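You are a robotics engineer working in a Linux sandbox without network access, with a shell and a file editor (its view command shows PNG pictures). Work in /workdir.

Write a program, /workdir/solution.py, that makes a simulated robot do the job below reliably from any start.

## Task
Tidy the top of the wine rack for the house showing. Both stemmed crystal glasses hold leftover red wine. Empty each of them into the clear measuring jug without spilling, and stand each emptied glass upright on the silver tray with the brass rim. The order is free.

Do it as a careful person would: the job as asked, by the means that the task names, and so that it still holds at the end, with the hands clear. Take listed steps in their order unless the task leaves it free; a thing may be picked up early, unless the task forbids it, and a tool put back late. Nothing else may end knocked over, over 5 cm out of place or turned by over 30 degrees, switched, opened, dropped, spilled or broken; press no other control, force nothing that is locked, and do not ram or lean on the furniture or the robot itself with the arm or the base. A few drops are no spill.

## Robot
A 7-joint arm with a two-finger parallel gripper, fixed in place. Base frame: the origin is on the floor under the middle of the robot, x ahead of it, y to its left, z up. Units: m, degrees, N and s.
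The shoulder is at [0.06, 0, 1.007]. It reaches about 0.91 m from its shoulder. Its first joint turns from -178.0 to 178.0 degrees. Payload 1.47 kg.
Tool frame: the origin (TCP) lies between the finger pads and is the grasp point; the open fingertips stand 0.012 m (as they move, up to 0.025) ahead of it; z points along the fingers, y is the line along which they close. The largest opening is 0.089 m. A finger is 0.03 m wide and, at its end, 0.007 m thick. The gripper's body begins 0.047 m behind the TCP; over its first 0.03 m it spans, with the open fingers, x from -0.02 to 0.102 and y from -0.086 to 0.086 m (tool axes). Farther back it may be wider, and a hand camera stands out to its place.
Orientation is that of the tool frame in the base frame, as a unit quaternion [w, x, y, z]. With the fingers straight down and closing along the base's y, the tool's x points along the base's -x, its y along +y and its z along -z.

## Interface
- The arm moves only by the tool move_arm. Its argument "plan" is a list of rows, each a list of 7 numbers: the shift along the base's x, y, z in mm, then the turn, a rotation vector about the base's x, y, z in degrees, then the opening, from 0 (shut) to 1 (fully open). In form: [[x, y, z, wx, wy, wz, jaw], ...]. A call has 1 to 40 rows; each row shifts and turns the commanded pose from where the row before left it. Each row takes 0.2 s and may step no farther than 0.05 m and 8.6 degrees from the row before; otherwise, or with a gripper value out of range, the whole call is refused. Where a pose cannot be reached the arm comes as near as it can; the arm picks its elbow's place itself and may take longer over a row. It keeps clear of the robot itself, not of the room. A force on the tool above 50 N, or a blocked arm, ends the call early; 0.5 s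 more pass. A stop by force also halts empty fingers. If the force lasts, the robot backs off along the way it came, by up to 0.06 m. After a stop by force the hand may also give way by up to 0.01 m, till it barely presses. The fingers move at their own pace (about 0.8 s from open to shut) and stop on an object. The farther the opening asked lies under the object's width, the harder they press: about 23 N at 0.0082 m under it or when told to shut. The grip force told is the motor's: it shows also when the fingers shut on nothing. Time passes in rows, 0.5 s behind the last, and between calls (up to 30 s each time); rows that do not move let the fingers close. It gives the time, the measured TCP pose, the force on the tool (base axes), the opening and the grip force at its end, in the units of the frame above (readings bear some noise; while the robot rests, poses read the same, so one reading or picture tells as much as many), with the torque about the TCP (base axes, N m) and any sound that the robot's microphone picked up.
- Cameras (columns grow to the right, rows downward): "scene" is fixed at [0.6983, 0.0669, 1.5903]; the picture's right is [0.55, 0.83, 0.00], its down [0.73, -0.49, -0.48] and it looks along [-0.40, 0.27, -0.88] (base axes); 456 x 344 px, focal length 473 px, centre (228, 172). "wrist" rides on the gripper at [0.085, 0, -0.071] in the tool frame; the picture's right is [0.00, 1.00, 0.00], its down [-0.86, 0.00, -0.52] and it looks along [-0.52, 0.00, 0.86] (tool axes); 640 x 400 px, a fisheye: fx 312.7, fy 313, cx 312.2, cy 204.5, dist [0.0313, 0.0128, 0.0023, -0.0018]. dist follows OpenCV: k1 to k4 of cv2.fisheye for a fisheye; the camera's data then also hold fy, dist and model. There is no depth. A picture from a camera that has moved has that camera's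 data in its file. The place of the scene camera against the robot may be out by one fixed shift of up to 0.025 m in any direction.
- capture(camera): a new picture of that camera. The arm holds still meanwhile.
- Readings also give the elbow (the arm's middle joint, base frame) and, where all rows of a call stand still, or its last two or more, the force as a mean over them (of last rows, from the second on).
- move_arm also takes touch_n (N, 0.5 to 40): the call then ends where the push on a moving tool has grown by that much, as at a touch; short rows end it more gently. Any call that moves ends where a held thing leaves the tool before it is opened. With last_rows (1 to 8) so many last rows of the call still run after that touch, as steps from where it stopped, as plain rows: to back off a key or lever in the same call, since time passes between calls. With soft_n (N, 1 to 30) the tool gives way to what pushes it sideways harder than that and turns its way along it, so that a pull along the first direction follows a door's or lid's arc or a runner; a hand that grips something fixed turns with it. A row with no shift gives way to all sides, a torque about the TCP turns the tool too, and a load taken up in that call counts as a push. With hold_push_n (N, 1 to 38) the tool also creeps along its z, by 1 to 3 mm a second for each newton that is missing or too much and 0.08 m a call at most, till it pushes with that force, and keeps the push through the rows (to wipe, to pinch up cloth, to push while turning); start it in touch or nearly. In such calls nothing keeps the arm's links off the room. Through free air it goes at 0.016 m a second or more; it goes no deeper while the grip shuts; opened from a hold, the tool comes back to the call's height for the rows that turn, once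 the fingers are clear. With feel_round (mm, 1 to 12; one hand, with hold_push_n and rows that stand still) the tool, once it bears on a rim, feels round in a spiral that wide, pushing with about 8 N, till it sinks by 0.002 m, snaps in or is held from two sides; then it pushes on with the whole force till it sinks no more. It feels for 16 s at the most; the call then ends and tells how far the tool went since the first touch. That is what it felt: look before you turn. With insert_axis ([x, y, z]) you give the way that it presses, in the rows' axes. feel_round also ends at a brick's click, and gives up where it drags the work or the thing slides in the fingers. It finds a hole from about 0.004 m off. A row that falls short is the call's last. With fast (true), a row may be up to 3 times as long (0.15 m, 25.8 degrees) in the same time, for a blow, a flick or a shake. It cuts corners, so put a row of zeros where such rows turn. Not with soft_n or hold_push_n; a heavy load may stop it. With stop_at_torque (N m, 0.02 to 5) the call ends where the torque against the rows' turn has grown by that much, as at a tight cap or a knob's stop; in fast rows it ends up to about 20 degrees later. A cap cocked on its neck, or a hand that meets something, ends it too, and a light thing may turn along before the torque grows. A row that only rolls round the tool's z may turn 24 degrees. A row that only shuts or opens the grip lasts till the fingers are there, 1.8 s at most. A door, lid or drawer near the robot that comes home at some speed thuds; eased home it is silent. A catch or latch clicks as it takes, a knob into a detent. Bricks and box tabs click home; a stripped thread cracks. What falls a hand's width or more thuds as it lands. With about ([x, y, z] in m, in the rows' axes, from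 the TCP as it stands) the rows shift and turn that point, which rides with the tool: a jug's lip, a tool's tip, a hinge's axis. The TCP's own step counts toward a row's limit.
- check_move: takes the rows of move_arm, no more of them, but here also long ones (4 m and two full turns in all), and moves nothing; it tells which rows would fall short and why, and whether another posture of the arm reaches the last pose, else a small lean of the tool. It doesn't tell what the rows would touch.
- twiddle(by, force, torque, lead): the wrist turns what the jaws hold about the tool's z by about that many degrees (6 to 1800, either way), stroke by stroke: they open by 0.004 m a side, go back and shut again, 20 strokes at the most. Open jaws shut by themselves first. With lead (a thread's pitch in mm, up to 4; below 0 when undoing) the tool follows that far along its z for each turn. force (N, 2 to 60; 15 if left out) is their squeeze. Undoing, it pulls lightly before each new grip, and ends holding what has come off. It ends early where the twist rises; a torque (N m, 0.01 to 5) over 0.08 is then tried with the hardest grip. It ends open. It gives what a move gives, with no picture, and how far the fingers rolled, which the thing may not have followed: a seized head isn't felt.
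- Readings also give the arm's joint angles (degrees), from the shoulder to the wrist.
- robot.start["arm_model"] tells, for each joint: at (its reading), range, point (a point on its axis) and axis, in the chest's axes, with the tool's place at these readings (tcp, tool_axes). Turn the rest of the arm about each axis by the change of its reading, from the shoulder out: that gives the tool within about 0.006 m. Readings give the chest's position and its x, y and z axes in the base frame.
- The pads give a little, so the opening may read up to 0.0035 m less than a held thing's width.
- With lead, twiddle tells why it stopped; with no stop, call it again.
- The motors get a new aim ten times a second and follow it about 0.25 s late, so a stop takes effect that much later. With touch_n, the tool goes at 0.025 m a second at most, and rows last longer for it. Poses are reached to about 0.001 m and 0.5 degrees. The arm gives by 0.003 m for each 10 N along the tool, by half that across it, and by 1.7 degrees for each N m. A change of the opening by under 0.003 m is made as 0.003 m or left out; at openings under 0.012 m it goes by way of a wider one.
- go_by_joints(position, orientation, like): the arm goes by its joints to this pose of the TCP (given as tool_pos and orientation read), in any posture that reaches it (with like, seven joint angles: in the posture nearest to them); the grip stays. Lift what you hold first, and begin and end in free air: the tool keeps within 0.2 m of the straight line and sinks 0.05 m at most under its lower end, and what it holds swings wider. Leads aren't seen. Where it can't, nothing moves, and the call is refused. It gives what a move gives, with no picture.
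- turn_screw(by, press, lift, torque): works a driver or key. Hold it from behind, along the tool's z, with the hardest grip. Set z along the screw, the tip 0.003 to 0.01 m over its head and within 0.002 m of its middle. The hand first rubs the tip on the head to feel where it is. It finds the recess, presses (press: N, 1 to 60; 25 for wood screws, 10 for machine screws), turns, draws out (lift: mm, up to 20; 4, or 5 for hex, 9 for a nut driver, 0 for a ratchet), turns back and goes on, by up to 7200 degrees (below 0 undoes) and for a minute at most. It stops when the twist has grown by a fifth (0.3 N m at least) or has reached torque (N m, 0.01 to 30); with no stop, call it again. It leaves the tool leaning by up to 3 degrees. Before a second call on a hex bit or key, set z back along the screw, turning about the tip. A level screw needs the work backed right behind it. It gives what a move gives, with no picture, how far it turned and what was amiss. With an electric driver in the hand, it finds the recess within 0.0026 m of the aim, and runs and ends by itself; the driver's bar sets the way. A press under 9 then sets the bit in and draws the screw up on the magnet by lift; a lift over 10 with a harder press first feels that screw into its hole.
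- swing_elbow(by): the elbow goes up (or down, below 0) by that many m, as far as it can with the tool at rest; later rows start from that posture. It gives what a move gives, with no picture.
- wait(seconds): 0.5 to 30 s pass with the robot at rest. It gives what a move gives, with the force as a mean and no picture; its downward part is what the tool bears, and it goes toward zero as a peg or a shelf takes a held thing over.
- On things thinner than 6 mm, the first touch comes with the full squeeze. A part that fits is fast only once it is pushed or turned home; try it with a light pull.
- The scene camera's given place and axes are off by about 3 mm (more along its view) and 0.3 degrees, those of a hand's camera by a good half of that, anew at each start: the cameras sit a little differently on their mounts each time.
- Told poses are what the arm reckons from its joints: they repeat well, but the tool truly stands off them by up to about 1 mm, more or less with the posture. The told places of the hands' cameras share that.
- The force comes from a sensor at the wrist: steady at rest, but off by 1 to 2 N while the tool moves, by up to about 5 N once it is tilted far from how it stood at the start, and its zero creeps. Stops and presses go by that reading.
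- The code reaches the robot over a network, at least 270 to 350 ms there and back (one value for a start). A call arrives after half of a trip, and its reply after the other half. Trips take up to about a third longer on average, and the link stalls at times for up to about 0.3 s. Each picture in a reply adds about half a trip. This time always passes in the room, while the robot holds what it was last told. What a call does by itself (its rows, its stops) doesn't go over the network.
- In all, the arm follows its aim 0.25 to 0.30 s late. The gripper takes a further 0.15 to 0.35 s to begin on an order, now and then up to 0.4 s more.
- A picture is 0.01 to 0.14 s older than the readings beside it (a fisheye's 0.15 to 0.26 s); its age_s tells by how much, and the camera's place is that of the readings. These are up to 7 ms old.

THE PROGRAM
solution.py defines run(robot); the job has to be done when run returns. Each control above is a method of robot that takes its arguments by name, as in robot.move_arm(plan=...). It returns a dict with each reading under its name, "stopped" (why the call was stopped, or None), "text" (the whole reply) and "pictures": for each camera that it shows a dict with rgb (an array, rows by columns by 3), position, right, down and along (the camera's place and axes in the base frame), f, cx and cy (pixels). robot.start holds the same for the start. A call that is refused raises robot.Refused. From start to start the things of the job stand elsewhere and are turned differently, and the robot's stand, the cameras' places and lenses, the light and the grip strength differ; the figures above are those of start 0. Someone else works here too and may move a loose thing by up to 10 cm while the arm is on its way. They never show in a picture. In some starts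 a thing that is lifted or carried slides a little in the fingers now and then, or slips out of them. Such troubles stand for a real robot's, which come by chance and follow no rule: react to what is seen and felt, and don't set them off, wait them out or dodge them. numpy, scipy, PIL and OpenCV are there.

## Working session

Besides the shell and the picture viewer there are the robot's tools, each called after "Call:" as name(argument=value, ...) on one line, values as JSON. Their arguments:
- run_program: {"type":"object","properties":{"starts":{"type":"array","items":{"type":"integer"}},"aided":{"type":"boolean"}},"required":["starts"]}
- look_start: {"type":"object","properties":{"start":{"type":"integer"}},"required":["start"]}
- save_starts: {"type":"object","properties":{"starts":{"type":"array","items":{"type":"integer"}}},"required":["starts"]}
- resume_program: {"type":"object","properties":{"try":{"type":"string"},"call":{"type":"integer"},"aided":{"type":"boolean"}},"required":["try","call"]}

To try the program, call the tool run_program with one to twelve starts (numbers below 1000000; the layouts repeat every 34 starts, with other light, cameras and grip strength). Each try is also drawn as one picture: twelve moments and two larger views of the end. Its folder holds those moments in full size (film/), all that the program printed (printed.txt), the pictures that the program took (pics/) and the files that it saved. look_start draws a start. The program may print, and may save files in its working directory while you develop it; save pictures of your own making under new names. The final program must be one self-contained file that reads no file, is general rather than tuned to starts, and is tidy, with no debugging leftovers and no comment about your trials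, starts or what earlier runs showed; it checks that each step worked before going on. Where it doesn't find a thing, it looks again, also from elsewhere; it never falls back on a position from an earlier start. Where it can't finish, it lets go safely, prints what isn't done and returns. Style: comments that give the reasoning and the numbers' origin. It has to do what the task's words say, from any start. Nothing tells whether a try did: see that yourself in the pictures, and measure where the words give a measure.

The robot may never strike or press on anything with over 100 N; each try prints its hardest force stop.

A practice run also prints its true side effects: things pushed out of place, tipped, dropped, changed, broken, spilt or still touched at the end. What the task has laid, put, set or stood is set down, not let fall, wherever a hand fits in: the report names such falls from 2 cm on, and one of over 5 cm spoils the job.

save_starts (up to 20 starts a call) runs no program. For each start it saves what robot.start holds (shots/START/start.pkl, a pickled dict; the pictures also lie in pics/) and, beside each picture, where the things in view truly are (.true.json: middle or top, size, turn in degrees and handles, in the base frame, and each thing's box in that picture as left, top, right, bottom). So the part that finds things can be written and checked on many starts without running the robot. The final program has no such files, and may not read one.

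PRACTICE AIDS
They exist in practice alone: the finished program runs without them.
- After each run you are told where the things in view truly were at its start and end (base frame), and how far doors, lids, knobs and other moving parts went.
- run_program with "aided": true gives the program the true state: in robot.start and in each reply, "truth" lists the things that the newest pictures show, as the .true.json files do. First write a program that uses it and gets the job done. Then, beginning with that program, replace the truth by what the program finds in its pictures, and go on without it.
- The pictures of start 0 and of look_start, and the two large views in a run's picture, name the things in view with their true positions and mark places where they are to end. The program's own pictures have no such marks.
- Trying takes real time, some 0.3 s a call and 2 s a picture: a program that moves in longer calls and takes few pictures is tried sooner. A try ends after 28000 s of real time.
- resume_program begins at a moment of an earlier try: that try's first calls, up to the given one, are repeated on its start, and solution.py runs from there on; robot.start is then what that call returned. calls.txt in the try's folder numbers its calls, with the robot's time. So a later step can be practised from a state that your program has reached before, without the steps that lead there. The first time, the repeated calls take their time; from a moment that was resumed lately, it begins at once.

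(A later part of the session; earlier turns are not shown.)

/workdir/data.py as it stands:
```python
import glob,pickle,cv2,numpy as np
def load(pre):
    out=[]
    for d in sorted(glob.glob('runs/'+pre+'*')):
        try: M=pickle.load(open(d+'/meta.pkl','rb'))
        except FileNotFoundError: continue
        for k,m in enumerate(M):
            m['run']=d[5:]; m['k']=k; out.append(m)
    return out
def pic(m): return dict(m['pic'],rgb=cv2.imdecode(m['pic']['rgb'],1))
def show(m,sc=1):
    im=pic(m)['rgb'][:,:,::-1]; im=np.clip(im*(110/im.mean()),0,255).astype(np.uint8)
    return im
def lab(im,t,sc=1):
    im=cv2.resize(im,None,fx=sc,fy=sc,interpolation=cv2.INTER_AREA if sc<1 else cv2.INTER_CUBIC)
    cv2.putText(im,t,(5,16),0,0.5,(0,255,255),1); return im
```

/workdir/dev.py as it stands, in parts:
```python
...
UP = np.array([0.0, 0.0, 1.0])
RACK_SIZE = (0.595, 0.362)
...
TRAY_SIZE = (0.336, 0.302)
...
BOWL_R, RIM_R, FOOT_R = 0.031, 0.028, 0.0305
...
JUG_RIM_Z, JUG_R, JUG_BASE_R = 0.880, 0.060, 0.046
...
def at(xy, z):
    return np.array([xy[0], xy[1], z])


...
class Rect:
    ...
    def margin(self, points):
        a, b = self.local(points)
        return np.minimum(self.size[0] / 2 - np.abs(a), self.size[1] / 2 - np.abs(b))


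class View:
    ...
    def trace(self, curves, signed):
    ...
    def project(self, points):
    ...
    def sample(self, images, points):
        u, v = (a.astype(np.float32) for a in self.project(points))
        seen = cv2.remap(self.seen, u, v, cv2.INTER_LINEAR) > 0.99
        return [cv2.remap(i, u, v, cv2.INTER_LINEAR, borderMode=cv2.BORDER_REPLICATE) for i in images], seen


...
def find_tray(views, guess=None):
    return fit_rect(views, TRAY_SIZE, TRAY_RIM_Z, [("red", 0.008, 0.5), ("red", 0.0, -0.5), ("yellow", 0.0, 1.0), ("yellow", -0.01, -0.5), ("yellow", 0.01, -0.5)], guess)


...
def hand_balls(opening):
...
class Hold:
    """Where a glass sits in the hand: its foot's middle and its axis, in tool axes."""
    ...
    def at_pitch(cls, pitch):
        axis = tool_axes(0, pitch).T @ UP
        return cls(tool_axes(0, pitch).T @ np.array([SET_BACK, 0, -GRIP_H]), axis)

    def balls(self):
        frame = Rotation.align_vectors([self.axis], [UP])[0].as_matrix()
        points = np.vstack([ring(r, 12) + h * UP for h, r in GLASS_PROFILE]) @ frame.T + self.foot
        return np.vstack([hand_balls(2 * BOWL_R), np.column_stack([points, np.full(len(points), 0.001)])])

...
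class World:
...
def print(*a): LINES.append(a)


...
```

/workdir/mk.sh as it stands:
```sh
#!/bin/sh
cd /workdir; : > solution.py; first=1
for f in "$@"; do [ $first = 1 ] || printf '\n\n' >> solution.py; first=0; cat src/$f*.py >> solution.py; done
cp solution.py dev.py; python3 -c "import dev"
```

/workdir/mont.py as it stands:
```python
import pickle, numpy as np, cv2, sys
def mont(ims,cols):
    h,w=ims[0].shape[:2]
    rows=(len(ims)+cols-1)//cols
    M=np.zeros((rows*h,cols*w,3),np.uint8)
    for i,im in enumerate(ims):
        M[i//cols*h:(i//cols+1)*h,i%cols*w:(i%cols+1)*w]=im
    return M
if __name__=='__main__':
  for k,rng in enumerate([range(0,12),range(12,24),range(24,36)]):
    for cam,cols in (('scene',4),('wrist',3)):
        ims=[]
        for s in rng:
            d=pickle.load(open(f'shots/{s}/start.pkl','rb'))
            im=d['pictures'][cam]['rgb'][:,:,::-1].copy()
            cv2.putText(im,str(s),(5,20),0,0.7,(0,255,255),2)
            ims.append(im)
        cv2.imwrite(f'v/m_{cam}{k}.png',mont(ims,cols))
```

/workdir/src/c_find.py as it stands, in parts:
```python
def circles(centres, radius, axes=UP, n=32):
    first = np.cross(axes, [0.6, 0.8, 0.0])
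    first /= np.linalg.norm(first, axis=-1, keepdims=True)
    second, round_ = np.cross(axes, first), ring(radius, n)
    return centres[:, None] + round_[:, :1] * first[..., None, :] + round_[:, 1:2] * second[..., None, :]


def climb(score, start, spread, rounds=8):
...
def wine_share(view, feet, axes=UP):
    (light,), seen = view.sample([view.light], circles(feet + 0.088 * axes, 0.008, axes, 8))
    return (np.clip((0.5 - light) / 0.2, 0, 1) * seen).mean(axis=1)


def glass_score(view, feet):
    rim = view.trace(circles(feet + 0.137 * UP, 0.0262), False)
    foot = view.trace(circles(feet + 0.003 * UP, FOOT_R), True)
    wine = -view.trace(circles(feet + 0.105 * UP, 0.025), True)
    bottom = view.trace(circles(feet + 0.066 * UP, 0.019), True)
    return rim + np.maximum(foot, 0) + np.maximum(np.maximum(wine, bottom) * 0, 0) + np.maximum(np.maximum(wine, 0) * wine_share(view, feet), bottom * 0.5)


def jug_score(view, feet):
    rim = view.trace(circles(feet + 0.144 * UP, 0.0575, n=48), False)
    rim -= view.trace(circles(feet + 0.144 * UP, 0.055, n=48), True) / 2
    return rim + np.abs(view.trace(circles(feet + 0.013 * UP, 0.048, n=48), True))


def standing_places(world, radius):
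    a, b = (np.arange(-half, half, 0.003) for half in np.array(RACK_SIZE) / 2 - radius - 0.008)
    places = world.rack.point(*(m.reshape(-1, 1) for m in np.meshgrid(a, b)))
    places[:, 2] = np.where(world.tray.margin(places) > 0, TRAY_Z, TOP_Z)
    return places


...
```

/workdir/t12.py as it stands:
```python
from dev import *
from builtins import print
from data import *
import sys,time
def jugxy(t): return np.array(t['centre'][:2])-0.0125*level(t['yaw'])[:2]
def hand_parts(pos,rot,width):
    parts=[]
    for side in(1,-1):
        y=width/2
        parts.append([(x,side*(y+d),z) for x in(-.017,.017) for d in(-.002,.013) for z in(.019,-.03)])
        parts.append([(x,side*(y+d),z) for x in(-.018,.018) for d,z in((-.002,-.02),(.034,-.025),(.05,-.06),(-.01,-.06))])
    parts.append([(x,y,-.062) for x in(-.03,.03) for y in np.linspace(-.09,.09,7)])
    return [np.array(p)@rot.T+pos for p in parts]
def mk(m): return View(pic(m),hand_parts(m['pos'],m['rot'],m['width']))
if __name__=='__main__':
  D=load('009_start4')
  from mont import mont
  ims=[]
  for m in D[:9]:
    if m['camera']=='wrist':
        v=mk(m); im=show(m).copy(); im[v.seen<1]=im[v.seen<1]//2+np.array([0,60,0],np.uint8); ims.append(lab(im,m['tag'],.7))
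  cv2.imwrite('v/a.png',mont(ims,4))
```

```bash
cd /workdir && python3 - <<'E'
s=open('src/c_find.py').read()
a=s.index("    return rim + np.maximum(foot, 0) + np.maximum(np"); b=s.index("\n",a)
s=s[:a]+"""    full = wine_share(view, feet)
    below = np.maximum(foot, 0) + np.maximum(wine, 0) * full + np.maximum(bottom, 0) * (1 - full) / 2
    return np.sqrt(np.maximum(rim, 0) * below)"""+s[b:]
s+='''

def fit_held(view, pos, rot, hold, empty):
    axis = rot @ hold.axis
    side = rot[:, 1]
    ahead = np.cross(side, axis)
    frame = np.array([ahead, side, axis])
    rim = pos + rot @ hold.foot + 0.137 * axis

    def pose(x):
        axes = axis + x[:, 3:] @ frame[:2]
        return rim + x[:, :3] @ frame, axes / np.linalg.norm(axes, axis=1, keepdims=True)

    def score(x, n=48):
        centres, axes = pose(x)
        total = view.trace(circles(centres, 0.0247, axes, n), True) - view.trace(circles(centres, 0.0283, axes, n), True)
        if empty:
            total += 0.7 * view.trace(circles(centres - 0.071 * axes, 0.019, axes, n), True)
        return total - 0.3 * np.linalg.norm(x[:, 3:], axis=1)

    grid = np.stack(np.meshgrid(np.arange(-0.012, 0.0121, 0.001), np.arange(-0.006, 0.0061, 0.001),
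                                np.arange(-0.04, 0.015, 0.002), 0.0, 0.0), axis=-1).reshape(-1, 5)
    starts = [np.zeros(5)]
    for lean in (-0.25, 0, 0.25):
        tries = grid + (0.027 * lean, 0, 0, lean, 0)
        starts.append(tries[np.argmax(score(tries, 20))])
    x, quality = max((climb(score, s, [0.001, 0.001, 0.002, 0.06, 0.04]) for s in starts), key=lambda r: r[1])
    (centre,), (axis,) = pose(x[None])
    return Hold(rot.T @ (centre - 0.137 * axis - pos), rot.T @ axis), quality
'''
open('src/c_find.py','w').write(s)
E
./mk.sh a_ b_ c_ d_ e_ f_
cat > t21.py <<'E'
from t12 import *
from multiprocessing import Pool
D=load('006')+load('008')+load('009')+load('010')
def job(run):
    o=run; ref=None
    for m in D:
        if m['run']!=run or m['tag'] not in('around','raised','lifted','prepour','poured','emptied','overtray','lowtray') or m['width']<0.03: continue
        t=min([t for t in m['truth'] if 'glass' in t['name']],key=lambda t:np.linalg.norm(np.array(t['centre'])-m['pos']))
        true=m['rot'].T@(np.array(t['centre'])-m['pos'])
        if m['tag']=='around':
            ax=m['rot'].T@UP; h0=Hold(true-0.069*ax,ax); o+='\n   '
        h,q=fit_held(View(pic(m)),m['pos'],m['rot'],h0,m['tag'] in('poured','emptied','overtray','lowtray'))
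        e=h.foot+0.069*h.axis-true
        if m['tag']=='around': ref=(h.foot+0.137*h.axis)-(h0.foot+0.137*h0.axis)
        tilt=np.degrees(np.arccos((m['rot']@h.axis)[2]))
        o+=' %s q%.2f e%.0f t%.0f/%d|'%(m['tag'][:3],q,1e3*np.linalg.norm(e-ref),tilt,t['tilt'])
    return o
if __name__=='__main__':
    cv2.setNumThreads(1)
    for o in Pool(2).map(job,sorted({m['run'] for m in D})): print(o)
E
time python3 t21.py
```

```text
006_start2
    aro q1.15 e0 t0/0| rai q1.18 e4 t3/1| lif q1.24 e12 t8/3| pre q0.75 e42 t28/26| pou q1.48 e44 t122/117| emp q1.17 e40 t1/2| ove q1.17 e40 t3/3| low q1.35 e19 t6/5|
    aro q1.05 e7 t6/0| rai q1.09 e35 t3/1| lif q1.18 e35 t0/1| pre q0.94 e6 t29/27| pou q1.45 e38 t123/88| emp q0.94 e39 t11/34| ove q1.52 e37 t6/33| low q1.49 e32 t3/29|
008_start0
    aro q0.85 e2 t1/0| rai q0.86 e4 t5/1| lif q1.32 e1 t0/0| pre q1.06 e1 t27/25| pou q1.66 e3 t117/116| emp q1.72 e3 t1/1| ove q1.82 e3 t0/0| low q1.62 e1 t1/0|
    aro q1.11 e4 t3/0| rai q1.15 e2 t2/1| lif q1.30 e1 t1/1| pre q1.11 e1 t24/24| pou q1.66 e4 t118/114| emp q1.69 e3 t1/1| ove q1.67 e3 t2/1| low q1.91 e3 t1/1|
008_start10
    aro q0.87 e3 t2/0| rai q0.94 e13 t9/0| lif q1.36 e10 t1/2| pre q1.15 e14 t30/25| pou q1.67 e9 t114/115| emp q1.74 e11 t3/3| ove q1.91 e8 t2/2| low q1.46 e7 t2/2|
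    aro q1.07 e17 t14/0| rai q1.13 e6 t2/0| lif q1.32 e4 t0/0| pre q1.00 e5 t26/25| pou q1.71 e4 t113/114| emp q1.88 e3 t2/2| ove q1.50 e4 t3/2| low q1.80 e5 t2/0|
008_start12
    aro q0.92 e12 t10/0| rai q0.91 e10 t9/1| lif q1.10 e33 t1/0| pre q1.02 e35 t25/25| pou q1.67 e36 t115/115| emp q1.66 e30 t1/0| ove q1.86 e33 t1/0| low q1.57 e31 t1/0|
    aro q1.03 e18 t15/0| rai q1.10 e15 t2/0| lif q1.19 e15 t2/0| pre q0.99 e13 t27/25| pou q1.59 e16 t116/116| emp q1.67 e10 t0/0| ove q1.87 e11 t0/0| low q1.82 e11 t0/0|
008_start14
    aro q0.84 e8 t6/0| rai q0.73 e31 t6/1| lif q1.23 e35 t1/1| pre q0.94 e22 t14/25| pou q1.66 e34 t109/114| emp q1.64 e33 t1/1| ove q1.75 e34 t1/1| low q1.58 e34 t1/1|
    aro q1.01 e8 t7/0| rai q1.07 e5 t1/1| lif q1.16 e4 t1/1| pre q1.03 e4 t25/25| pou q1.68 e5 t114/115| emp q1.64 e3 t1/0| ove q1.62 e5 t1/1| low q1.85 e5 t1/0|
008_start2
    aro q0.97 e3 t2/0| rai q1.03 e4 t3/1|
008_start7
    aro q0.81 e1 t1/0| rai q0.84 e0 t0/0| lif q1.25 e1 t1/1| pre q1.05 e1 t26/25| pou q1.88 e2 t114/115| emp q1.67 e1 t1/1| ove q1.94 e2 t1/0| low q1.74 e1 t1/0|
    aro q1.16 e3 t3/0| rai q1.17 e2 t2/0| lif q1.33 e2 t2/0| pre q1.10 e2 t26/25| pou q1.83 e3 t114/115| emp q1.83 e2 t0/0| ove q1.63 e3 t0/0| low q1.99 e2 t1/0|
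009_start1
    aro q0.92 e13 t11/0| rai q0.85 e17 t16/1| lif q0.84 e13 t19/1| pre q0.93 e11 t32/25| pou q1.38 e8 t112/112| emp q1.31 e9 t6/7| ove q0.97 e30 t12/8| low q1.02 e12 t8/8|
    aro q1.13 e13 t11/0| rai q1.06 e4 t2/1| lif q1.15 e4 t1/1| pre q0.96 e4 t25/25| pou q1.82 e3 t114/115| emp q1.52 e3 t2/2| ove q1.78 e5 t2/1| low q1.61 e6 t2/2|
009_start11
    aro q0.89 e7 t6/0| rai q1.13 e4 t2/0| lif q1.25 e2 t1/0| pre q1.06 e3 t27/25| pou q1.69 e2 t114/115| emp q1.83 e4 t1/1| ove q1.86 e5 t1/2| low q1.47 e5 t2/1|
    aro q1.05 e4 t3/0| rai q1.19 e1 t1/0| lif q1.34 e2 t3/1| pre q1.05 e3 t26/25| pou q1.67 e3 t116/115| emp q1.75 e1 t1/1| ove q1.48 e2 t1/1| low q1.93 e1 t1/1|
009_start13
    aro q1.00 e2 t2/0| rai q0.91 e2 t2/1| lif q1.17 e3 t2/0| pre q1.03 e1 t25/25| pou q1.78 e3 t114/115| emp q1.90 e5 t1/0| ove q1.78 e3 t1/0| low q1.60 e3 t1/0|
    aro q1.20 e1 t1/0| rai q1.25 e1 t0/0| lif q1.29 e4 t3/1| pre q1.08 e1 t24/25| pou q1.79 e3 t114/114| emp q1.88 e4 t1/0| ove q1.82 e3 t1/0| low q1.66 e2 t2/0|
009_start15
    aro q0.98 e4 t3/0| rai q1.10 e2 t2/1| lif q1.33 e2 t1/0| pre q0.98 e1 t25/25| pou q1.87 e2 t115/115| emp q1.83 e3 t1/0| ove q1.91 e3 t1/1| low q1.55 e3 t1/0|
    aro q1.22 e2 t1/0| rai q1.29 e2 t1/0| lif q1.31 e1 t1/0| pre q1.01 e10 t20/25| pou q1.82 e2 t115/115| emp q1.69 e2 t0/1| ove q1.57 e2 t1/0| low q1.90 e2 t0/0|
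009_start16
    aro q0.80 e10 t8/0| rai q0.85 e15 t11/0| lif q1.22 e7 t1/0| pre q1.05 e9 t25/25| pou q1.70 e8 t116/115| emp q1.86 e5 t0/0| ove q1.87 e6 t2/0| low q1.66 e5 t0/0|
    aro q1.15 e4 t3/0| rai q1.26 e1 t0/1| lif q1.31 e2 t3/0| pre q0.89 e11 t15/26| pou q1.69 e2 t116/115| emp q1.77 e3 t1/1| ove q1.77 e2 t1/0| low q1.67 e2 t1/1|
009_start2
    aro q0.99 e4 t3/0| rai q1.12 e4 t2/1| lif q1.30 e3 t3/0| pre q1.10 e5 t22/25|
    aro q1.24 e2 t2/0| rai q1.32 e2 t1/0| lif q1.37 e0 t0/0| pre q0.96 e2 t24/25| pou q1.84 e3 t114/115| emp q1.68 e4 t2/1| ove q1.62 e6 t2/1| low q1.50 e6 t2/1|
009_start3
    aro q0.92 e11 t10/0| rai q1.09 e5 t2/1| lif q1.38 e3 t1/1| pre q1.07 e2 t26/25| pou q1.68 e7 t114/115| emp q1.63 e6 t5/1| ove q0.69 e20 t12/8|
009_start4
    aro q0.88 e5 t4/0| rai q0.99 e35 t0/0| lif q1.17 e35 t1/0| pre q0.99 e36 t25/25| pou q1.69 e37 t117/115| emp q1.64 e34 t0/0| ove q1.85 e34 t1/0| low q1.54 e34 t0/0|
    aro q1.14 e3 t2/0| rai q1.18 e2 t1/1| lif q1.26 e1 t1/1| pre q1.06 e38 t34/25| pou q1.75 e2 t114/115| emp q1.64 e3 t1/0| ove q1.67 e4 t2/1| low q1.96 e4 t2/1|
009_start5
    aro q0.81 e10 t9/0| rai q0.98 e38 t4/0| lif q1.32 e39 t1/0| pre q1.12 e43 t27/26| pou q1.84 e40 t114/115| emp q1.90 e39 t0/0| ove q1.89 e39 t1/1| low q1.56 e38 t0/0|
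    aro q1.10 e1 t1/0| rai q1.19 e1 t2/1| lif q1.24 e2 t2/1| pre q1.04 e1 t26/25| pou q1.61 e4 t116/115| emp q1.76 e2 t1/1| ove q1.64 e2 t0/0| low q1.84 e2 t0/0|
009_start6
    aro q0.77 e3 t2/0| rai q0.74 e14 t3/0| lif q1.30 e16 t2/0| pre q0.97 e17 t28/25| pou q1.64 e16 t115/115| emp q1.64 e17 t3/0| ove q1.50 e14 t1/0| low q1.33 e14 t2/1|
    aro q1.05 e8 t6/0| rai q1.07 e3 t1/0| lif q1.09 e3 t1/0| pre q0.95 e3 t26/25| pou q1.69 e2 t115/116| emp q1.75 e2 t1/1| ove q1.57 e2 t1/1| low q1.80 e0 t1/1|
009_start8
    aro q0.91 e10 t8/0| rai q1.01 e34 t0/0| lif q1.19 e34 t2/0| pre q1.00 e20 t13/25| pou q1.72 e33 t115/115| emp q1.62 e33 t0/1| ove q1.82 e33 t1/0| low q1.20 e33 t1/0|
    aro q1.07 e16 t13/0| rai q1.10 e4 t2/0| lif q1.19 e4 t2/0| pre q1.00 e6 t27/25| pou q1.72 e4 t115/115| emp q1.60 e4 t1/0| ove q1.38 e5 t1/0| low q1.73 e4 t0/0|
009_start9
    aro q1.14 e3 t3/0| rai q1.17 e4 t4/0| lif q1.17 e13 t15/0| pre q1.04 e1 t26/25| pou q1.66 e5 t114/115| emp q1.81 e4 t1/1| ove q1.80 e4 t1/0| low q1.67 e3 t1/0|
    aro q1.12 e3 t3/0| rai q1.11 e2 t2/0| lif q1.17 e4 t4/0| pre q1.16 e1 t25/25| pou q1.71 e4 t115/115| emp q1.83 e2 t0/0| ove q1.65 e2 t1/0| low q1.88 e2 t0/0|
010_start0
    aro q0.77 e15 t12/0| rai q0.85 e11 t3/0| lif q1.05 e7 t3/0| pre q1.04 e7 t29/25| pou q1.63 e7 t116/116| emp q1.49 e12 t0/0| ove q1.84 e13 t1/1| low q1.45 e13 t1/0|
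    aro q1.00 e3 t3/0| rai q1.01 e4 t3/1| lif q1.36 e3 t2/0| pre q1.17 e4 t27/25| pou q1.71 e4 t119/115| emp q1.54 e3 t3/0| ove q1.65 e3 t1/0| low q1.70 e3 t1/0|
010_start1
    aro q0.96 e20 t17/0| rai q0.86 e27 t24/0| lif q0.82 e22 t19/3| pre q1.20 e8 t29/33| pou q1.61 e6 t119/121| emp q1.33 e4 t13/14| ove q1.32 e19 t2/13| low q1.48 e7 t9/13|
    aro q1.18 e12 t10/0| rai q1.02 e5 t1/0| lif q1.09 e6 t2/0| pre q0.92 e6 t34/25| pou q1.50 e7 t114/115| emp q1.52 e5 t3/0| ove q1.63 e6 t3/1| low q1.49 e6 t3/1|
010_start10
    aro q0.78 e19 t16/0| rai q0.89 e21 t18/0| lif q1.25 e16 t3/0| pre q1.16 e16 t27/25| pou q1.59 e15 t117/115| emp q1.47 e14 t5/3| ove q1.45 e17 t3/6| low q1.32 e11 t7/6|
    aro q1.08 e17 t14/0| rai q0.95 e8 t4/0| lif q1.08 e6 t2/0| pre q1.12 e7 t27/25| pou q1.56 e9 t116/115| emp q1.51 e5 t2/1| ove q1.40 e6 t2/2| low q1.62 e6 t1/2|
010_start11
    aro q0.78 e22 t19/0| rai q1.05 e24 t3/0|
010_start2
    aro q0.98 e3 t2/0| rai q1.09 e39 t3/0| lif q1.20 e39 t2/0| pre q0.99 e19 t17/25| pou q1.66 e41 t116/115| emp q1.56 e39 t4/1| ove q1.56 e36 t2/1| low q1.33 e34 t1/1|
    aro q1.15 e5 t5/0| rai q1.18 e4 t2/1| lif q1.09 e34 t1/3| pre q0.94 e7 t26/21| pou q1.57 e2 t114/111| emp q1.43 e1 t3/3| ove q1.34 e3 t6/4| low q1.42 e2 t6/5|
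010_start3
    aro q0.81 e22 t18/0| rai q0.90 e22 t4/0| lif q1.16 e19 t2/0| pre q1.05 e20 t28/25| pou q1.73 e14 t114/115| emp q1.68 e15 t2/1| ove q1.93 e13 t0/0| low q1.43 e12 t1/1|
    aro q1.04 e2 t2/0| rai q1.15 e2 t3/0| lif q1.23 e2 t2/0| pre q1.04 e4 t26/25| pou q1.65 e5 t113/113| emp q1.48 e3 t1/4| ove q1.12 e5 t1/6| low q1.59 e3 t6/6|
010_start5
    aro q0.84 e1 t1/0| rai q0.86 e27 t8/0| lif q1.21 e18 t2/0| pre q1.06 e20 t28/25| pou q1.65 e19 t117/115| emp q1.51 e18 t3/3| ove q1.72 e18 t3/2| low q1.13 e25 t3/4|
    aro q0.99 e1 t1/0| rai q0.92 e15 t3/1| lif q1.16 e14 t3/1| pre q0.76 e12 t26/26| pre q0.81 e16 t28/26| pou q1.73 e9 t116/116| emp q1.42 e8 t5/4| ove q1.23 e3 t8/4| low q1.61 e11 t4/4|
010_start6
    aro q0.86 e9 t8/0| rai q0.65 e36 t15/0| lif q1.00 e42 t4/0| pre q0.90 e44 t28/24| pou q1.44 e44 t116/114| emp q1.44 e43 t5/1| ove q1.35 e39 t2/1| low q1.10 e37 t2/1|
    aro q0.94 e15 t12/0| rai q0.69 e18 t16/0| lif q0.83 e11 t4/2| pre q1.13 e10 t27/24| pou q1.52 e6 t114/114| emp q1.06 e16 t1/2| ove q1.18 e8 t2/2| low q1.46 e3 t3/2|
real	1m16.602s
user	2m10.496s
sys	0m8.280s
```

```bash
cd /workdir && cat > t22.py <<'E'
from t12 import *
from mont import mont
import sys
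D=load('006')+load('008')+load('009')+load('010'); ims=[]
for spec in sys.argv[1:]:
    run,tag,n=spec.split(':'); M=[m for m in D if m['run']==run]; m=[m for m in M if m['tag']==tag][int(n)]; a=[m for m in M if m['tag']=='around'][int(n)]
    t=min([t for t in a['truth'] if 'glass' in t['name']],key=lambda t:np.linalg.norm(np.array(t['centre'])-a['pos']))
    ax=a['rot'].T@UP; h0=Hold(a['rot'].T@(np.array(t['centre'])-a['pos'])-0.069*ax,ax)
    v=View(pic(m)); h,q=fit_held(v,m['pos'],m['rot'],h0,tag in('poured','emptied','overtray','lowtray'))
    im=cv2.resize(show(m),None,fx=2,fy=2,interpolation=cv2.INTER_CUBIC); ax=m['rot']@h.axis; c=m['pos']+m['rot']@h.foot+0.137*ax
    for r in(0.0247,0.0283):
        for a_,b in zip(*v.project(circles(c[None],r,ax)[0])): cv2.circle(im,(int(a_*2+1),int(b*2+1)),1,(0,255,0),-1)
    ims.append(lab(im[260:800,340:940].copy(),spec+' %.2f'%q))
cv2.imwrite('v/a.png',mont(ims,4))
E
python3 t22.py 009_start4:around:0 009_start5:around:0 009_start8:around:0 009_start4:prepour:1 010_start10:around:0 010_start1:lifted:0 009_start1:lifted:0 009_start9:lifted:0
```

```text
(no output)
```

View /workdir/v/a.png

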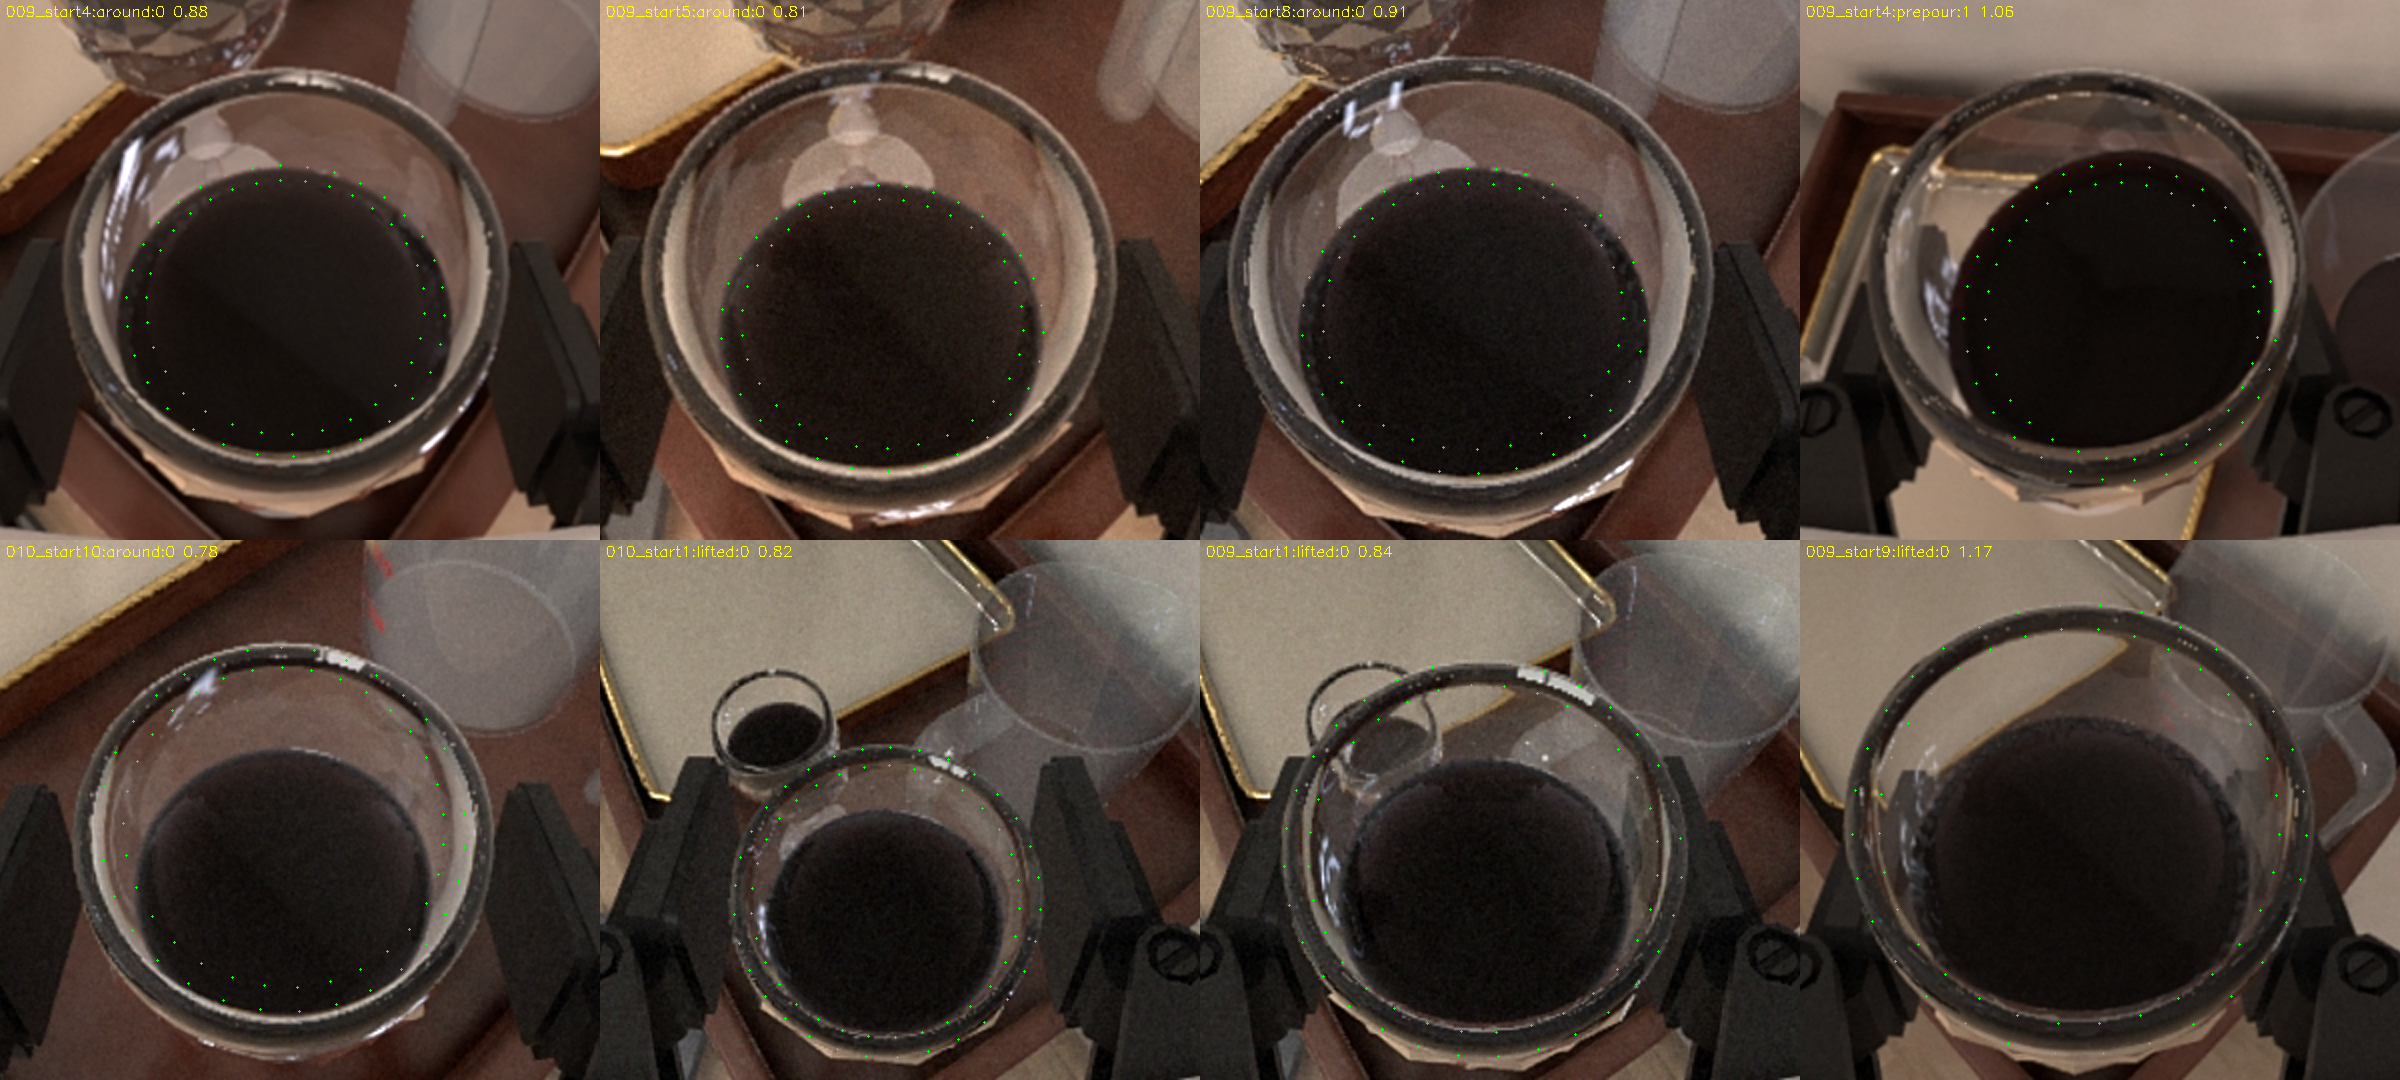

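```bash
cd /workdir && cat > t23.py <<'E'
from t12 import *
from multiprocessing import Pool
D=load('008')+load('009')+load('010')
def fit(view,pos,rot,hold,empty,terms,prior):
    axis = rot @ hold.axis; side = rot[:, 1]; ahead = np.cross(side, axis); frame = np.array([ahead, side, axis]); rim = pos + rot @ hold.foot + 0.137 * axis
    def pose(x):
        axes = axis + x[:, 3:] @ frame[:2]
        return rim + x[:, :3] @ frame, axes / np.linalg.norm(axes, axis=1, keepdims=True)
    def score(x, n=48):
        c, a = pose(x); total=0
        for r,dh,signed,w in terms: total=total+w*view.trace(circles(c+dh*a,r,a,n),signed)
        if empty: total += 0.7 * view.trace(circles(c - 0.071 * a, 0.019, a, n), True)
        else:
            (l,),_=view.sample([view.light],circles(c,0.022,a,n)); total=total-1.5*np.maximum((l<0.33).mean(1)-0.5,0)
        return total - prior * np.linalg.norm(x[:, 3:], axis=1)
    grid = np.stack(np.meshgrid(np.arange(-0.009, 0.0091, 0.001), np.arange(-0.006, 0.0061, 0.001), np.arange(-0.04, 0.015, 0.002), 0.0, 0.0), axis=-1).reshape(-1, 5)
    starts = [np.zeros(5)]
    for lean in (0,):
        tries = grid + (0.027 * lean, 0, 0, lean, 0); starts.append(tries[np.argmax(score(tries, 20))])
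    x, q = max((climb(score, s, [0.001, 0.001, 0.002, 0.06, 0.04]) for s in starts), key=lambda r: r[1])
    (c,), (a,) = pose(x[None]); return c,a,q
VAR=eval(open('v/var.txt').read())
def job(run):
    out=[]
    for m in D:
        if m['run']!=run or m['tag'] not in('around','lifted','emptied','lowtray') or m['width']<0.05: continue
        t=min([t for t in m['truth'] if 'glass' in t['name']],key=lambda t:np.linalg.norm(np.array(t['centre'])-m['pos']))
        if t['tilt']>1: continue
        ax=m['rot'].T@UP; h0=Hold(m['rot'].T@(np.array([0,0,-0.097])+0.004*at(m['rot'][:,2],0)),ax); v=View(pic(m)); row=[]
        for terms,prior in VAR:
            c,a,q=fit(v,m['pos'],m['rot'],h0,m['tag'] in('emptied','lowtray'),terms,prior)
            side=m['rot'][:,1]; ahead=np.cross(side,UP)
            row.append([*(m['rot'].T@(c-np.array(t['centre'])-0.068*UP)*1e3),np.degrees(a@ahead),np.degrees(a@side),q])
        out.append((m['tag'],np.array(row)))
    if not out: return []
    med=np.median([r for _,r in out],axis=0); med[:,3:]=0
    return [(t,r-med) for t,r in out]
if __name__=='__main__':
    cv2.setNumThreads(1); np.set_printoptions(precision=1,suppress=True,linewidth=150)
    R=sum(Pool(2).map(job,sorted({m['run'] for m in D})),[])
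    for k,v in enumerate(VAR):
        print(v)
        for tag in('around','lifted','emptied','lowtray'):
            a=np.array([r[k] for t,r in R if t==tag]); e=np.linalg.norm(a[:,:3],axis=1)
            print('  ',tag,len(a),'pos p50/90/max',np.percentile(e,[50,90,100]),'pitch',np.percentile(a[:,3],[0,10,50,90,100]),'roll',np.percentile(a[:,4],[0,10,50,90,100]),'q %.2f %.2f'%(a[:,5].min(),np.median(a[:,5])))
E
cat > v/var.txt <<'E'
[([(.0247,0,True,1),(.0283,0,True,-1)],.3),
 ([(.0247,0,True,1),(.0247,0,False,.5),(.0285,0,False,.5)],.3),
 ([(.0247,0,True,1),(.0285,0,False,.6),(.0275,0,True,-.4)],.3),
 ([(.0247,0,True,1),(.0247,0,False,1)],.3)]
E
time python3 t23.py
```

```text
([(0.0247, 0, True, 1), (0.0283, 0, True, -1)], 0.3)
   around 49 pos p50/90/max [ 1.7 12.2 18.8] pitch [-7.7 -3.3 -1.   3.  14.3] roll [-10.3  -1.4   1.1   2.7   7.1] q 0.68 0.98
   lifted 43 pos p50/90/max [1.2 3.8 7.3] pitch [-4.2 -2.6 -0.1  1.4  2.5] roll [-1.3 -0.1  0.8  2.4  3.3] q 0.75 1.23
   emptied 35 pos p50/90/max [1.4 2.4 4. ] pitch [-5.4 -3.1  0.1  1.2  4.5] roll [-1.2 -0.7 -0.3  0.3  0.9] q 1.45 1.68
   lowtray 34 pos p50/90/max [ 1.2  3.2 14.9] pitch [-3.2 -0.5  0.3  1.6  4.1] roll [-2.4 -0.8 -0.3  0.3  1.7] q 0.92 1.66
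([(0.0247, 0, True, 1), (0.0247, 0, False, 0.5), (0.0285, 0, False, 0.5)], 0.3)
   around 49 pos p50/90/max [0.7 1.2 1.6] pitch [-1.5 -0.3  0.2  2.4  7.5] roll [-1.2 -0.5  0.2  1.1  2.4] q 1.33 1.48
   lifted 43 pos p50/90/max [0.6 1.1 1.5] pitch [-1.8 -0.7  0.2  2.2  4.6] roll [-0.9 -0.2  0.3  1.1  1.9] q 1.31 1.60
   emptied 35 pos p50/90/max [1.1 2.1 2.5] pitch [-2.8 -0.8  0.7  1.9  2.3] roll [-0.8 -0.5  0.1  0.6  2.8] q 1.70 1.93
   lowtray 34 pos p50/90/max [1.  1.7 3.7] pitch [-3.2 -0.4  0.6  1.7  2.6] roll [-0.9 -0.4 -0.   0.5  0.8] q 1.63 1.92
([(0.0247, 0, True, 1), (0.0285, 0, False, 0.6), (0.0275, 0, True, -0.4)], 0.3)
   around 49 pos p50/90/max [0.6 1.  1.7] pitch [ 0.6  1.8  3.4  5.6 10.1] roll [-1.9 -0.8  0.1  1.2  2.4] q 1.21 1.33
   lifted 43 pos p50/90/max [0.7 1.3 2. ] pitch [-0.4  0.6  2.4  5.2 10. ] roll [-1.3 -0.8  0.2  1.2  2.1] q 1.20 1.44
   emptied 35 pos p50/90/max [1.  1.8 2.8] pitch [-2.6 -0.5  0.4  1.8  2.4] roll [-1.1 -0.5  0.   0.6  1. ] q 1.60 1.86
   lowtray 34 pos p50/90/max [1.  1.6 2.7] pitch [-2.4 -0.5  0.2  1.6  2.7] roll [-1.  -0.3  0.   0.5  1. ] q 1.54 1.86
([(0.0247, 0, True, 1), (0.0247, 0, False, 1)], 0.3)
   around 49 pos p50/90/max [0.6 1.  1.6] pitch [-1.4 -1.   0.   1.7  3.2] roll [-1.2 -0.7  0.1  1.3  1.9] q 1.41 1.62
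   lifted 43 pos p50/90/max [0.7 1.  2.2] pitch [-2.1 -0.8 -0.   1.6  2.9] roll [-1.1 -0.4  0.3  0.9  1.7] q 1.45 1.75
   emptied 35 pos p50/90/max [1.  1.7 2.4] pitch [-2.6 -0.1  0.9  1.9  2.4] roll [-0.6 -0.4  0.1  0.7  2.7] q 1.78 2.02
   lowtray 34 pos p50/90/max [0.8 1.8 3.9] pitch [-3.4 -0.6  1.   1.8  2.6] roll [-0.8 -0.4  0.1  0.7  0.8] q 1.61 1.98
real	1m15.419s
user	2m24.567s
sys	0m1.468s
```

```bash
cd /workdir && python3 - <<'E'
s=open('src/c_find.py').read()
a=s.index("        total = view.trace(circles(centres, 0.0247"); b=s.index("        return total - 0.3")
s=s[:a]+"""        edge = circles(centres, 0.0247, axes, n)
        total = view.trace(edge, True) + view.trace(edge, False)
        if empty:
            total += 0.7 * view.trace(circles(centres - 0.071 * axes, 0.019, axes, n), True)
        else:
            (light,), _ = view.sample([view.light], circles(centres, 0.022, axes, n))
            total -= 1.5 * np.maximum((light < 0.33).mean(axis=1) - 0.5, 0)
"""+s[b:]
open('src/c_find.py','w').write(s)
E
./mk.sh a_ b_ c_ d_ e_ f_; time python3 t21.py | grep -A2 -E "006_|009_start1$|009_start3|010_start1$|010_start10|010_start2|010_start3|010_start5|010_start6"
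cat > t24.py <<'E'
from t12 import *
from multiprocessing import Pool
D=load('008')+load('009')+load('010')
def job(i):
    m=D[i]; T=m['truth']
    if m['width']<0.05: return None
    w=World(); w.rack=Rect(m['rack'][0],m['rack'][1],RACK_SIZE); tt=[t for n in D if n['run']==m['run'] for t in n['truth'] if 'tray' in t['name']][0]
    w.tray=Rect(tt.get('top',tt.get('centre')),tt['yaw'],TRAY_SIZE)
    tj=[t for n in D[:i+1] if n['run']==m['run'] for t in n['truth'] if 'jug' in t['name']][-1]
    h=Hold.at_pitch(25); pts=h.balls()[len(hand_balls(.06)):,:3]@m['rot'].T+m['pos']
    v=View(pic(m),hand_parts(m['pos'],m['rot'],m['width'])+[pts]); r={}
    P=standing_places(w,JUG_BASE_R); d=np.linalg.norm(P[:,:2]-jugxy(tj),axis=1); P,d=P[d<0.13],d[d<0.13]; S=jug_score(v,P)
    k=np.argmax(np.where(d<0.02,S,-1)); r['jug']=(S[k],S[d>0.02].max(),d[k],v.sample([],circles(P[k:k+1]+.144*UP,JUG_R))[1].mean())
    if m['tag'] in('emptied','overtray','lowtray'):
        t,s=find_tray([v],w.tray); r['tray']=(s,0,np.linalg.norm(t.centre-w.tray.centre),abs((t.heading-w.tray.heading+90)%180-90))
        G=[np.array(t['centre']) for t in T if 'glass' in t['name'] and t['centre'][2]<0.81 and w.tray.margin(np.array(t['centre']))>0]
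        if G:
            P=standing_places(w,FOOT_R); P=P[w.tray.margin(P)>0.03]; S=glass_score(v,P); d=np.linalg.norm(P[:,:2]-G[0][:2],axis=1); k=np.argmax(np.where(d<0.012,S,-1))
            r['glass']=(S[k],S[d>0.025].max(),d[k],v.sample([],circles(P[k:k+1]+.137*UP,RIM_R))[1].mean())
    return m['tag'],r
if __name__=='__main__':
    cv2.setNumThreads(1); np.set_printoptions(precision=3,suppress=True,linewidth=150)
    R=[r for r in Pool(2).map(job,[i for i,m in enumerate(D) if m['tag'] in('lifted','prepour','emptied','overtray','lowtray')]) if r]
    for tag in('lifted','prepour','emptied','overtray','lowtray'):
        for k in('jug','tray','glass'):
            a=np.array([r[k] for t,r in R if t==tag and k in r])
            if len(a): print(tag,k,len(a),'true,false,err,vis: min',a.min(0),'med',np.median(a,0),'max',a.max(0))
E
time python3 t24.py
```

```text
006_start2
    aro q1.64 e2 t2/0| rai q1.61 e2 t1/1| lif q1.67 e3 t0/3| pre q1.65 e3 t26/26| pou q2.06 e7 t122/117| emp q2.03 e2 t1/2| ove q2.08 e1 t3/3| low q2.09 e2 t5/5|
    aro q1.65 e2 t2/0| rai q1.57 e1 t1/1| lif q1.55 e2 t1/1| pre q1.61 e3 t28/27| pou q1.80 e41 t128/88| emp q1.57 e41 t10/34| ove q1.93 e39 t7/33| low q1.99 e32 t4/29|
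--
009_start1
    aro q1.41 e4 t3/0| rai q1.45 e5 t3/1| lif q1.51 e3 t2/1| pre q1.48 e3 t27/25| pou q1.98 e4 t113/112| emp q1.82 e3 t7/7| ove q1.82 e3 t8/8| low q1.64 e7 t6/8|
    aro q1.56 e4 t3/0| rai q1.58 e3 t2/1| lif q1.55 e4 t3/1| pre q1.50 e2 t25/25| pou q1.83 e3 t114/115| emp q1.69 e1 t2/2| ove q1.77 e3 t1/1| low q1.75 e6 t2/2|
--
009_start3
    aro q1.52 e1 t1/0| rai q1.51 e2 t2/1| lif q1.78 e1 t0/1| pre q1.60 e2 t27/25| pou q1.75 e6 t116/115| emp q1.81 e2 t1/1| ove q0.81 e56 t10/8|
009_start4
--
010_start1
    aro q1.51 e2 t2/0| rai q1.36 e13 t11/0| lif q1.41 e11 t11/3| pre q1.30 e3 t31/33| pou q1.84 e1 t122/121| emp q1.61 e2 t14/14| ove q1.64 e1 t14/13| low q1.73 e1 t14/13|
    aro q1.56 e2 t2/0| rai q1.46 e2 t1/0| lif q1.45 e2 t2/0| pre q1.47 e2 t27/25| pou q1.76 e2 t118/115| emp q1.78 e2 t1/0| ove q1.88 e2 t2/1| low q1.89 e4 t3/1|
010_start10
    aro q1.61 e0 t0/0| rai q1.63 e1 t0/0| lif q1.68 e1 t1/0| pre q1.67 e2 t26/25| pou q1.76 e3 t117/115| emp q1.91 e2 t3/3| ove q1.94 e2 t6/6| low q1.81 e1 t6/6|
    aro q1.66 e1 t1/0| rai q1.68 e1 t1/0| lif q1.73 e1 t0/0| pre q1.69 e3 t28/25| pou q1.84 e5 t115/115| emp q1.89 e3 t2/1| ove q2.01 e2 t1/2| low q2.06 e2 t1/2|
--
010_start2
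    aro q1.57 e1 t1/0| rai q1.63 e1 t1/0| lif q1.75 e0 t1/0| pre q1.58 e2 t25/25| pou q2.04 e4 t116/115| emp q1.96 e4 t3/1| ove q1.98 e2 t2/1| low q1.90 e2 t2/1|
    aro q1.67 e2 t2/0| rai q1.68 e1 t0/1| lif q1.61 e2 t3/3| pre q1.62 e2 t23/21| pou q1.87 e3 t113/111| emp q1.89 e1 t3/3| ove q1.85 e1 t4/4| low q1.95 e2 t5/5|
010_start3
    aro q1.61 e1 t0/0| rai q1.60 e1 t1/0| lif q1.71 e1 t1/0| pre q1.62 e1 t26/25| pou q1.92 e2 t117/115| emp q2.02 e1 t1/1| ove q2.13 e2 t1/0| low q1.87 e2 t0/1|
    aro q1.68 e1 t1/0| rai q1.68 e1 t1/0| lif q1.62 e1 t1/0| pre q1.56 e2 t27/25| pou q1.95 e5 t113/113| emp q1.98 e2 t3/4| ove q1.92 e3 t6/6| low q1.93 e3 t6/6|
010_start5
    aro q1.66 e0 t0/0| rai q1.59 e1 t0/0| lif q1.73 e1 t1/0| pre q1.65 e1 t26/25| pou q2.02 e1 t117/115| emp q2.03 e1 t1/3| ove q2.10 e2 t3/2| low q2.05 e1 t4/4|
    aro q1.78 e2 t1/0| rai q1.82 e3 t1/1| lif q1.83 e2 t1/1| pre q1.72 e4 t27/26| pre q1.71 e4 t28/26| pou q2.06 e3 t116/116| emp q2.07 e3 t2/4| ove q2.17 e3 t4/4| low q2.15 e4 t2/4|
010_start6
    aro q1.55 e2 t2/0| rai q1.58 e2 t2/0| lif q1.71 e2 t1/0| pre q1.66 e1 t25/24| pou q1.84 e3 t116/114| emp q1.93 e2 t2/1| ove q1.88 e1 t2/1| low q1.90 e2 t2/1|
    aro q1.61 e1 t1/0| rai q1.63 e2 t1/0| lif q1.72 e4 t2/2| pre q1.78 e5 t27/24| pou q1.94 e3 t114/114| emp q1.81 e4 t1/2| ove q1.98 e2 t2/2| low q2.02 e4 t1/2|
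lifted jug 47 true,false,err,vis: min [0.168 0.262 0.001 0.312] med [0.419 0.337 0.002 0.688] max [0.927 0.443 0.016 1.   ]
prepour jug 48 true,false,err,vis: min [0.56  0.293 0.    0.5  ] med [0.748 0.394 0.003 0.562] max [0.954 0.513 0.006 0.625]
emptied jug 46 true,false,err,vis: min [0.128 0.133 0.    0.156] med [0.215 0.223 0.004 0.281] max [0.338 0.341 0.02  0.344]
emptied tray 46 true,false,err,vis: min [0.092 0.    0.002 0.   ] med [0.11  0.    0.006 0.5  ] max [0.14  0.    0.008 1.5  ]
emptied glass 22 true,false,err,vis: min [0.318 0.208 0.001 1.   ] med [0.584 0.303 0.003 1.   ] max [0.78  0.46  0.007 1.   ]
overtray jug 45 true,false,err,vis: min [0.   0.   0.01 0.  ] med [0.   0.   0.02 0.  ] max [0.072 0.201 0.02  0.156]
overtray tray 45 true,false,err,vis: min [0.009 0.    0.    0.   ] med [0.046 0.    0.112 1.   ] max [ 0.117  0.     0.466 15.   ]
overtray glass 21 true,false,err,vis: min [0.    0.162 0.011 0.   ] med [0.    0.224 0.012 0.   ] max [0.    0.302 0.012 0.562]
lowtray jug 45 true,false,err,vis: min [0.    0.    0.019 0.   ] med [0.   0.   0.02 0.  ] max [0.076 0.281 0.02  0.   ]
lowtray tray 45 true,false,err,vis: min [0.048 0.    0.    0.   ] med [0.116 0.    0.004 0.5  ] max [0.214 0.    0.059 3.   ]
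lowtray glass 22 true,false,err,vis: min [0.152 0.167 0.001 0.812] med [0.27  0.259 0.003 1.   ] max [0.538 0.377 0.01  1.   ]
real	1m33.121s
user	2m35.477s
sys	0m12.085s

real	0m32.008s
user	0m57.499s
sys	0m3.833s
```

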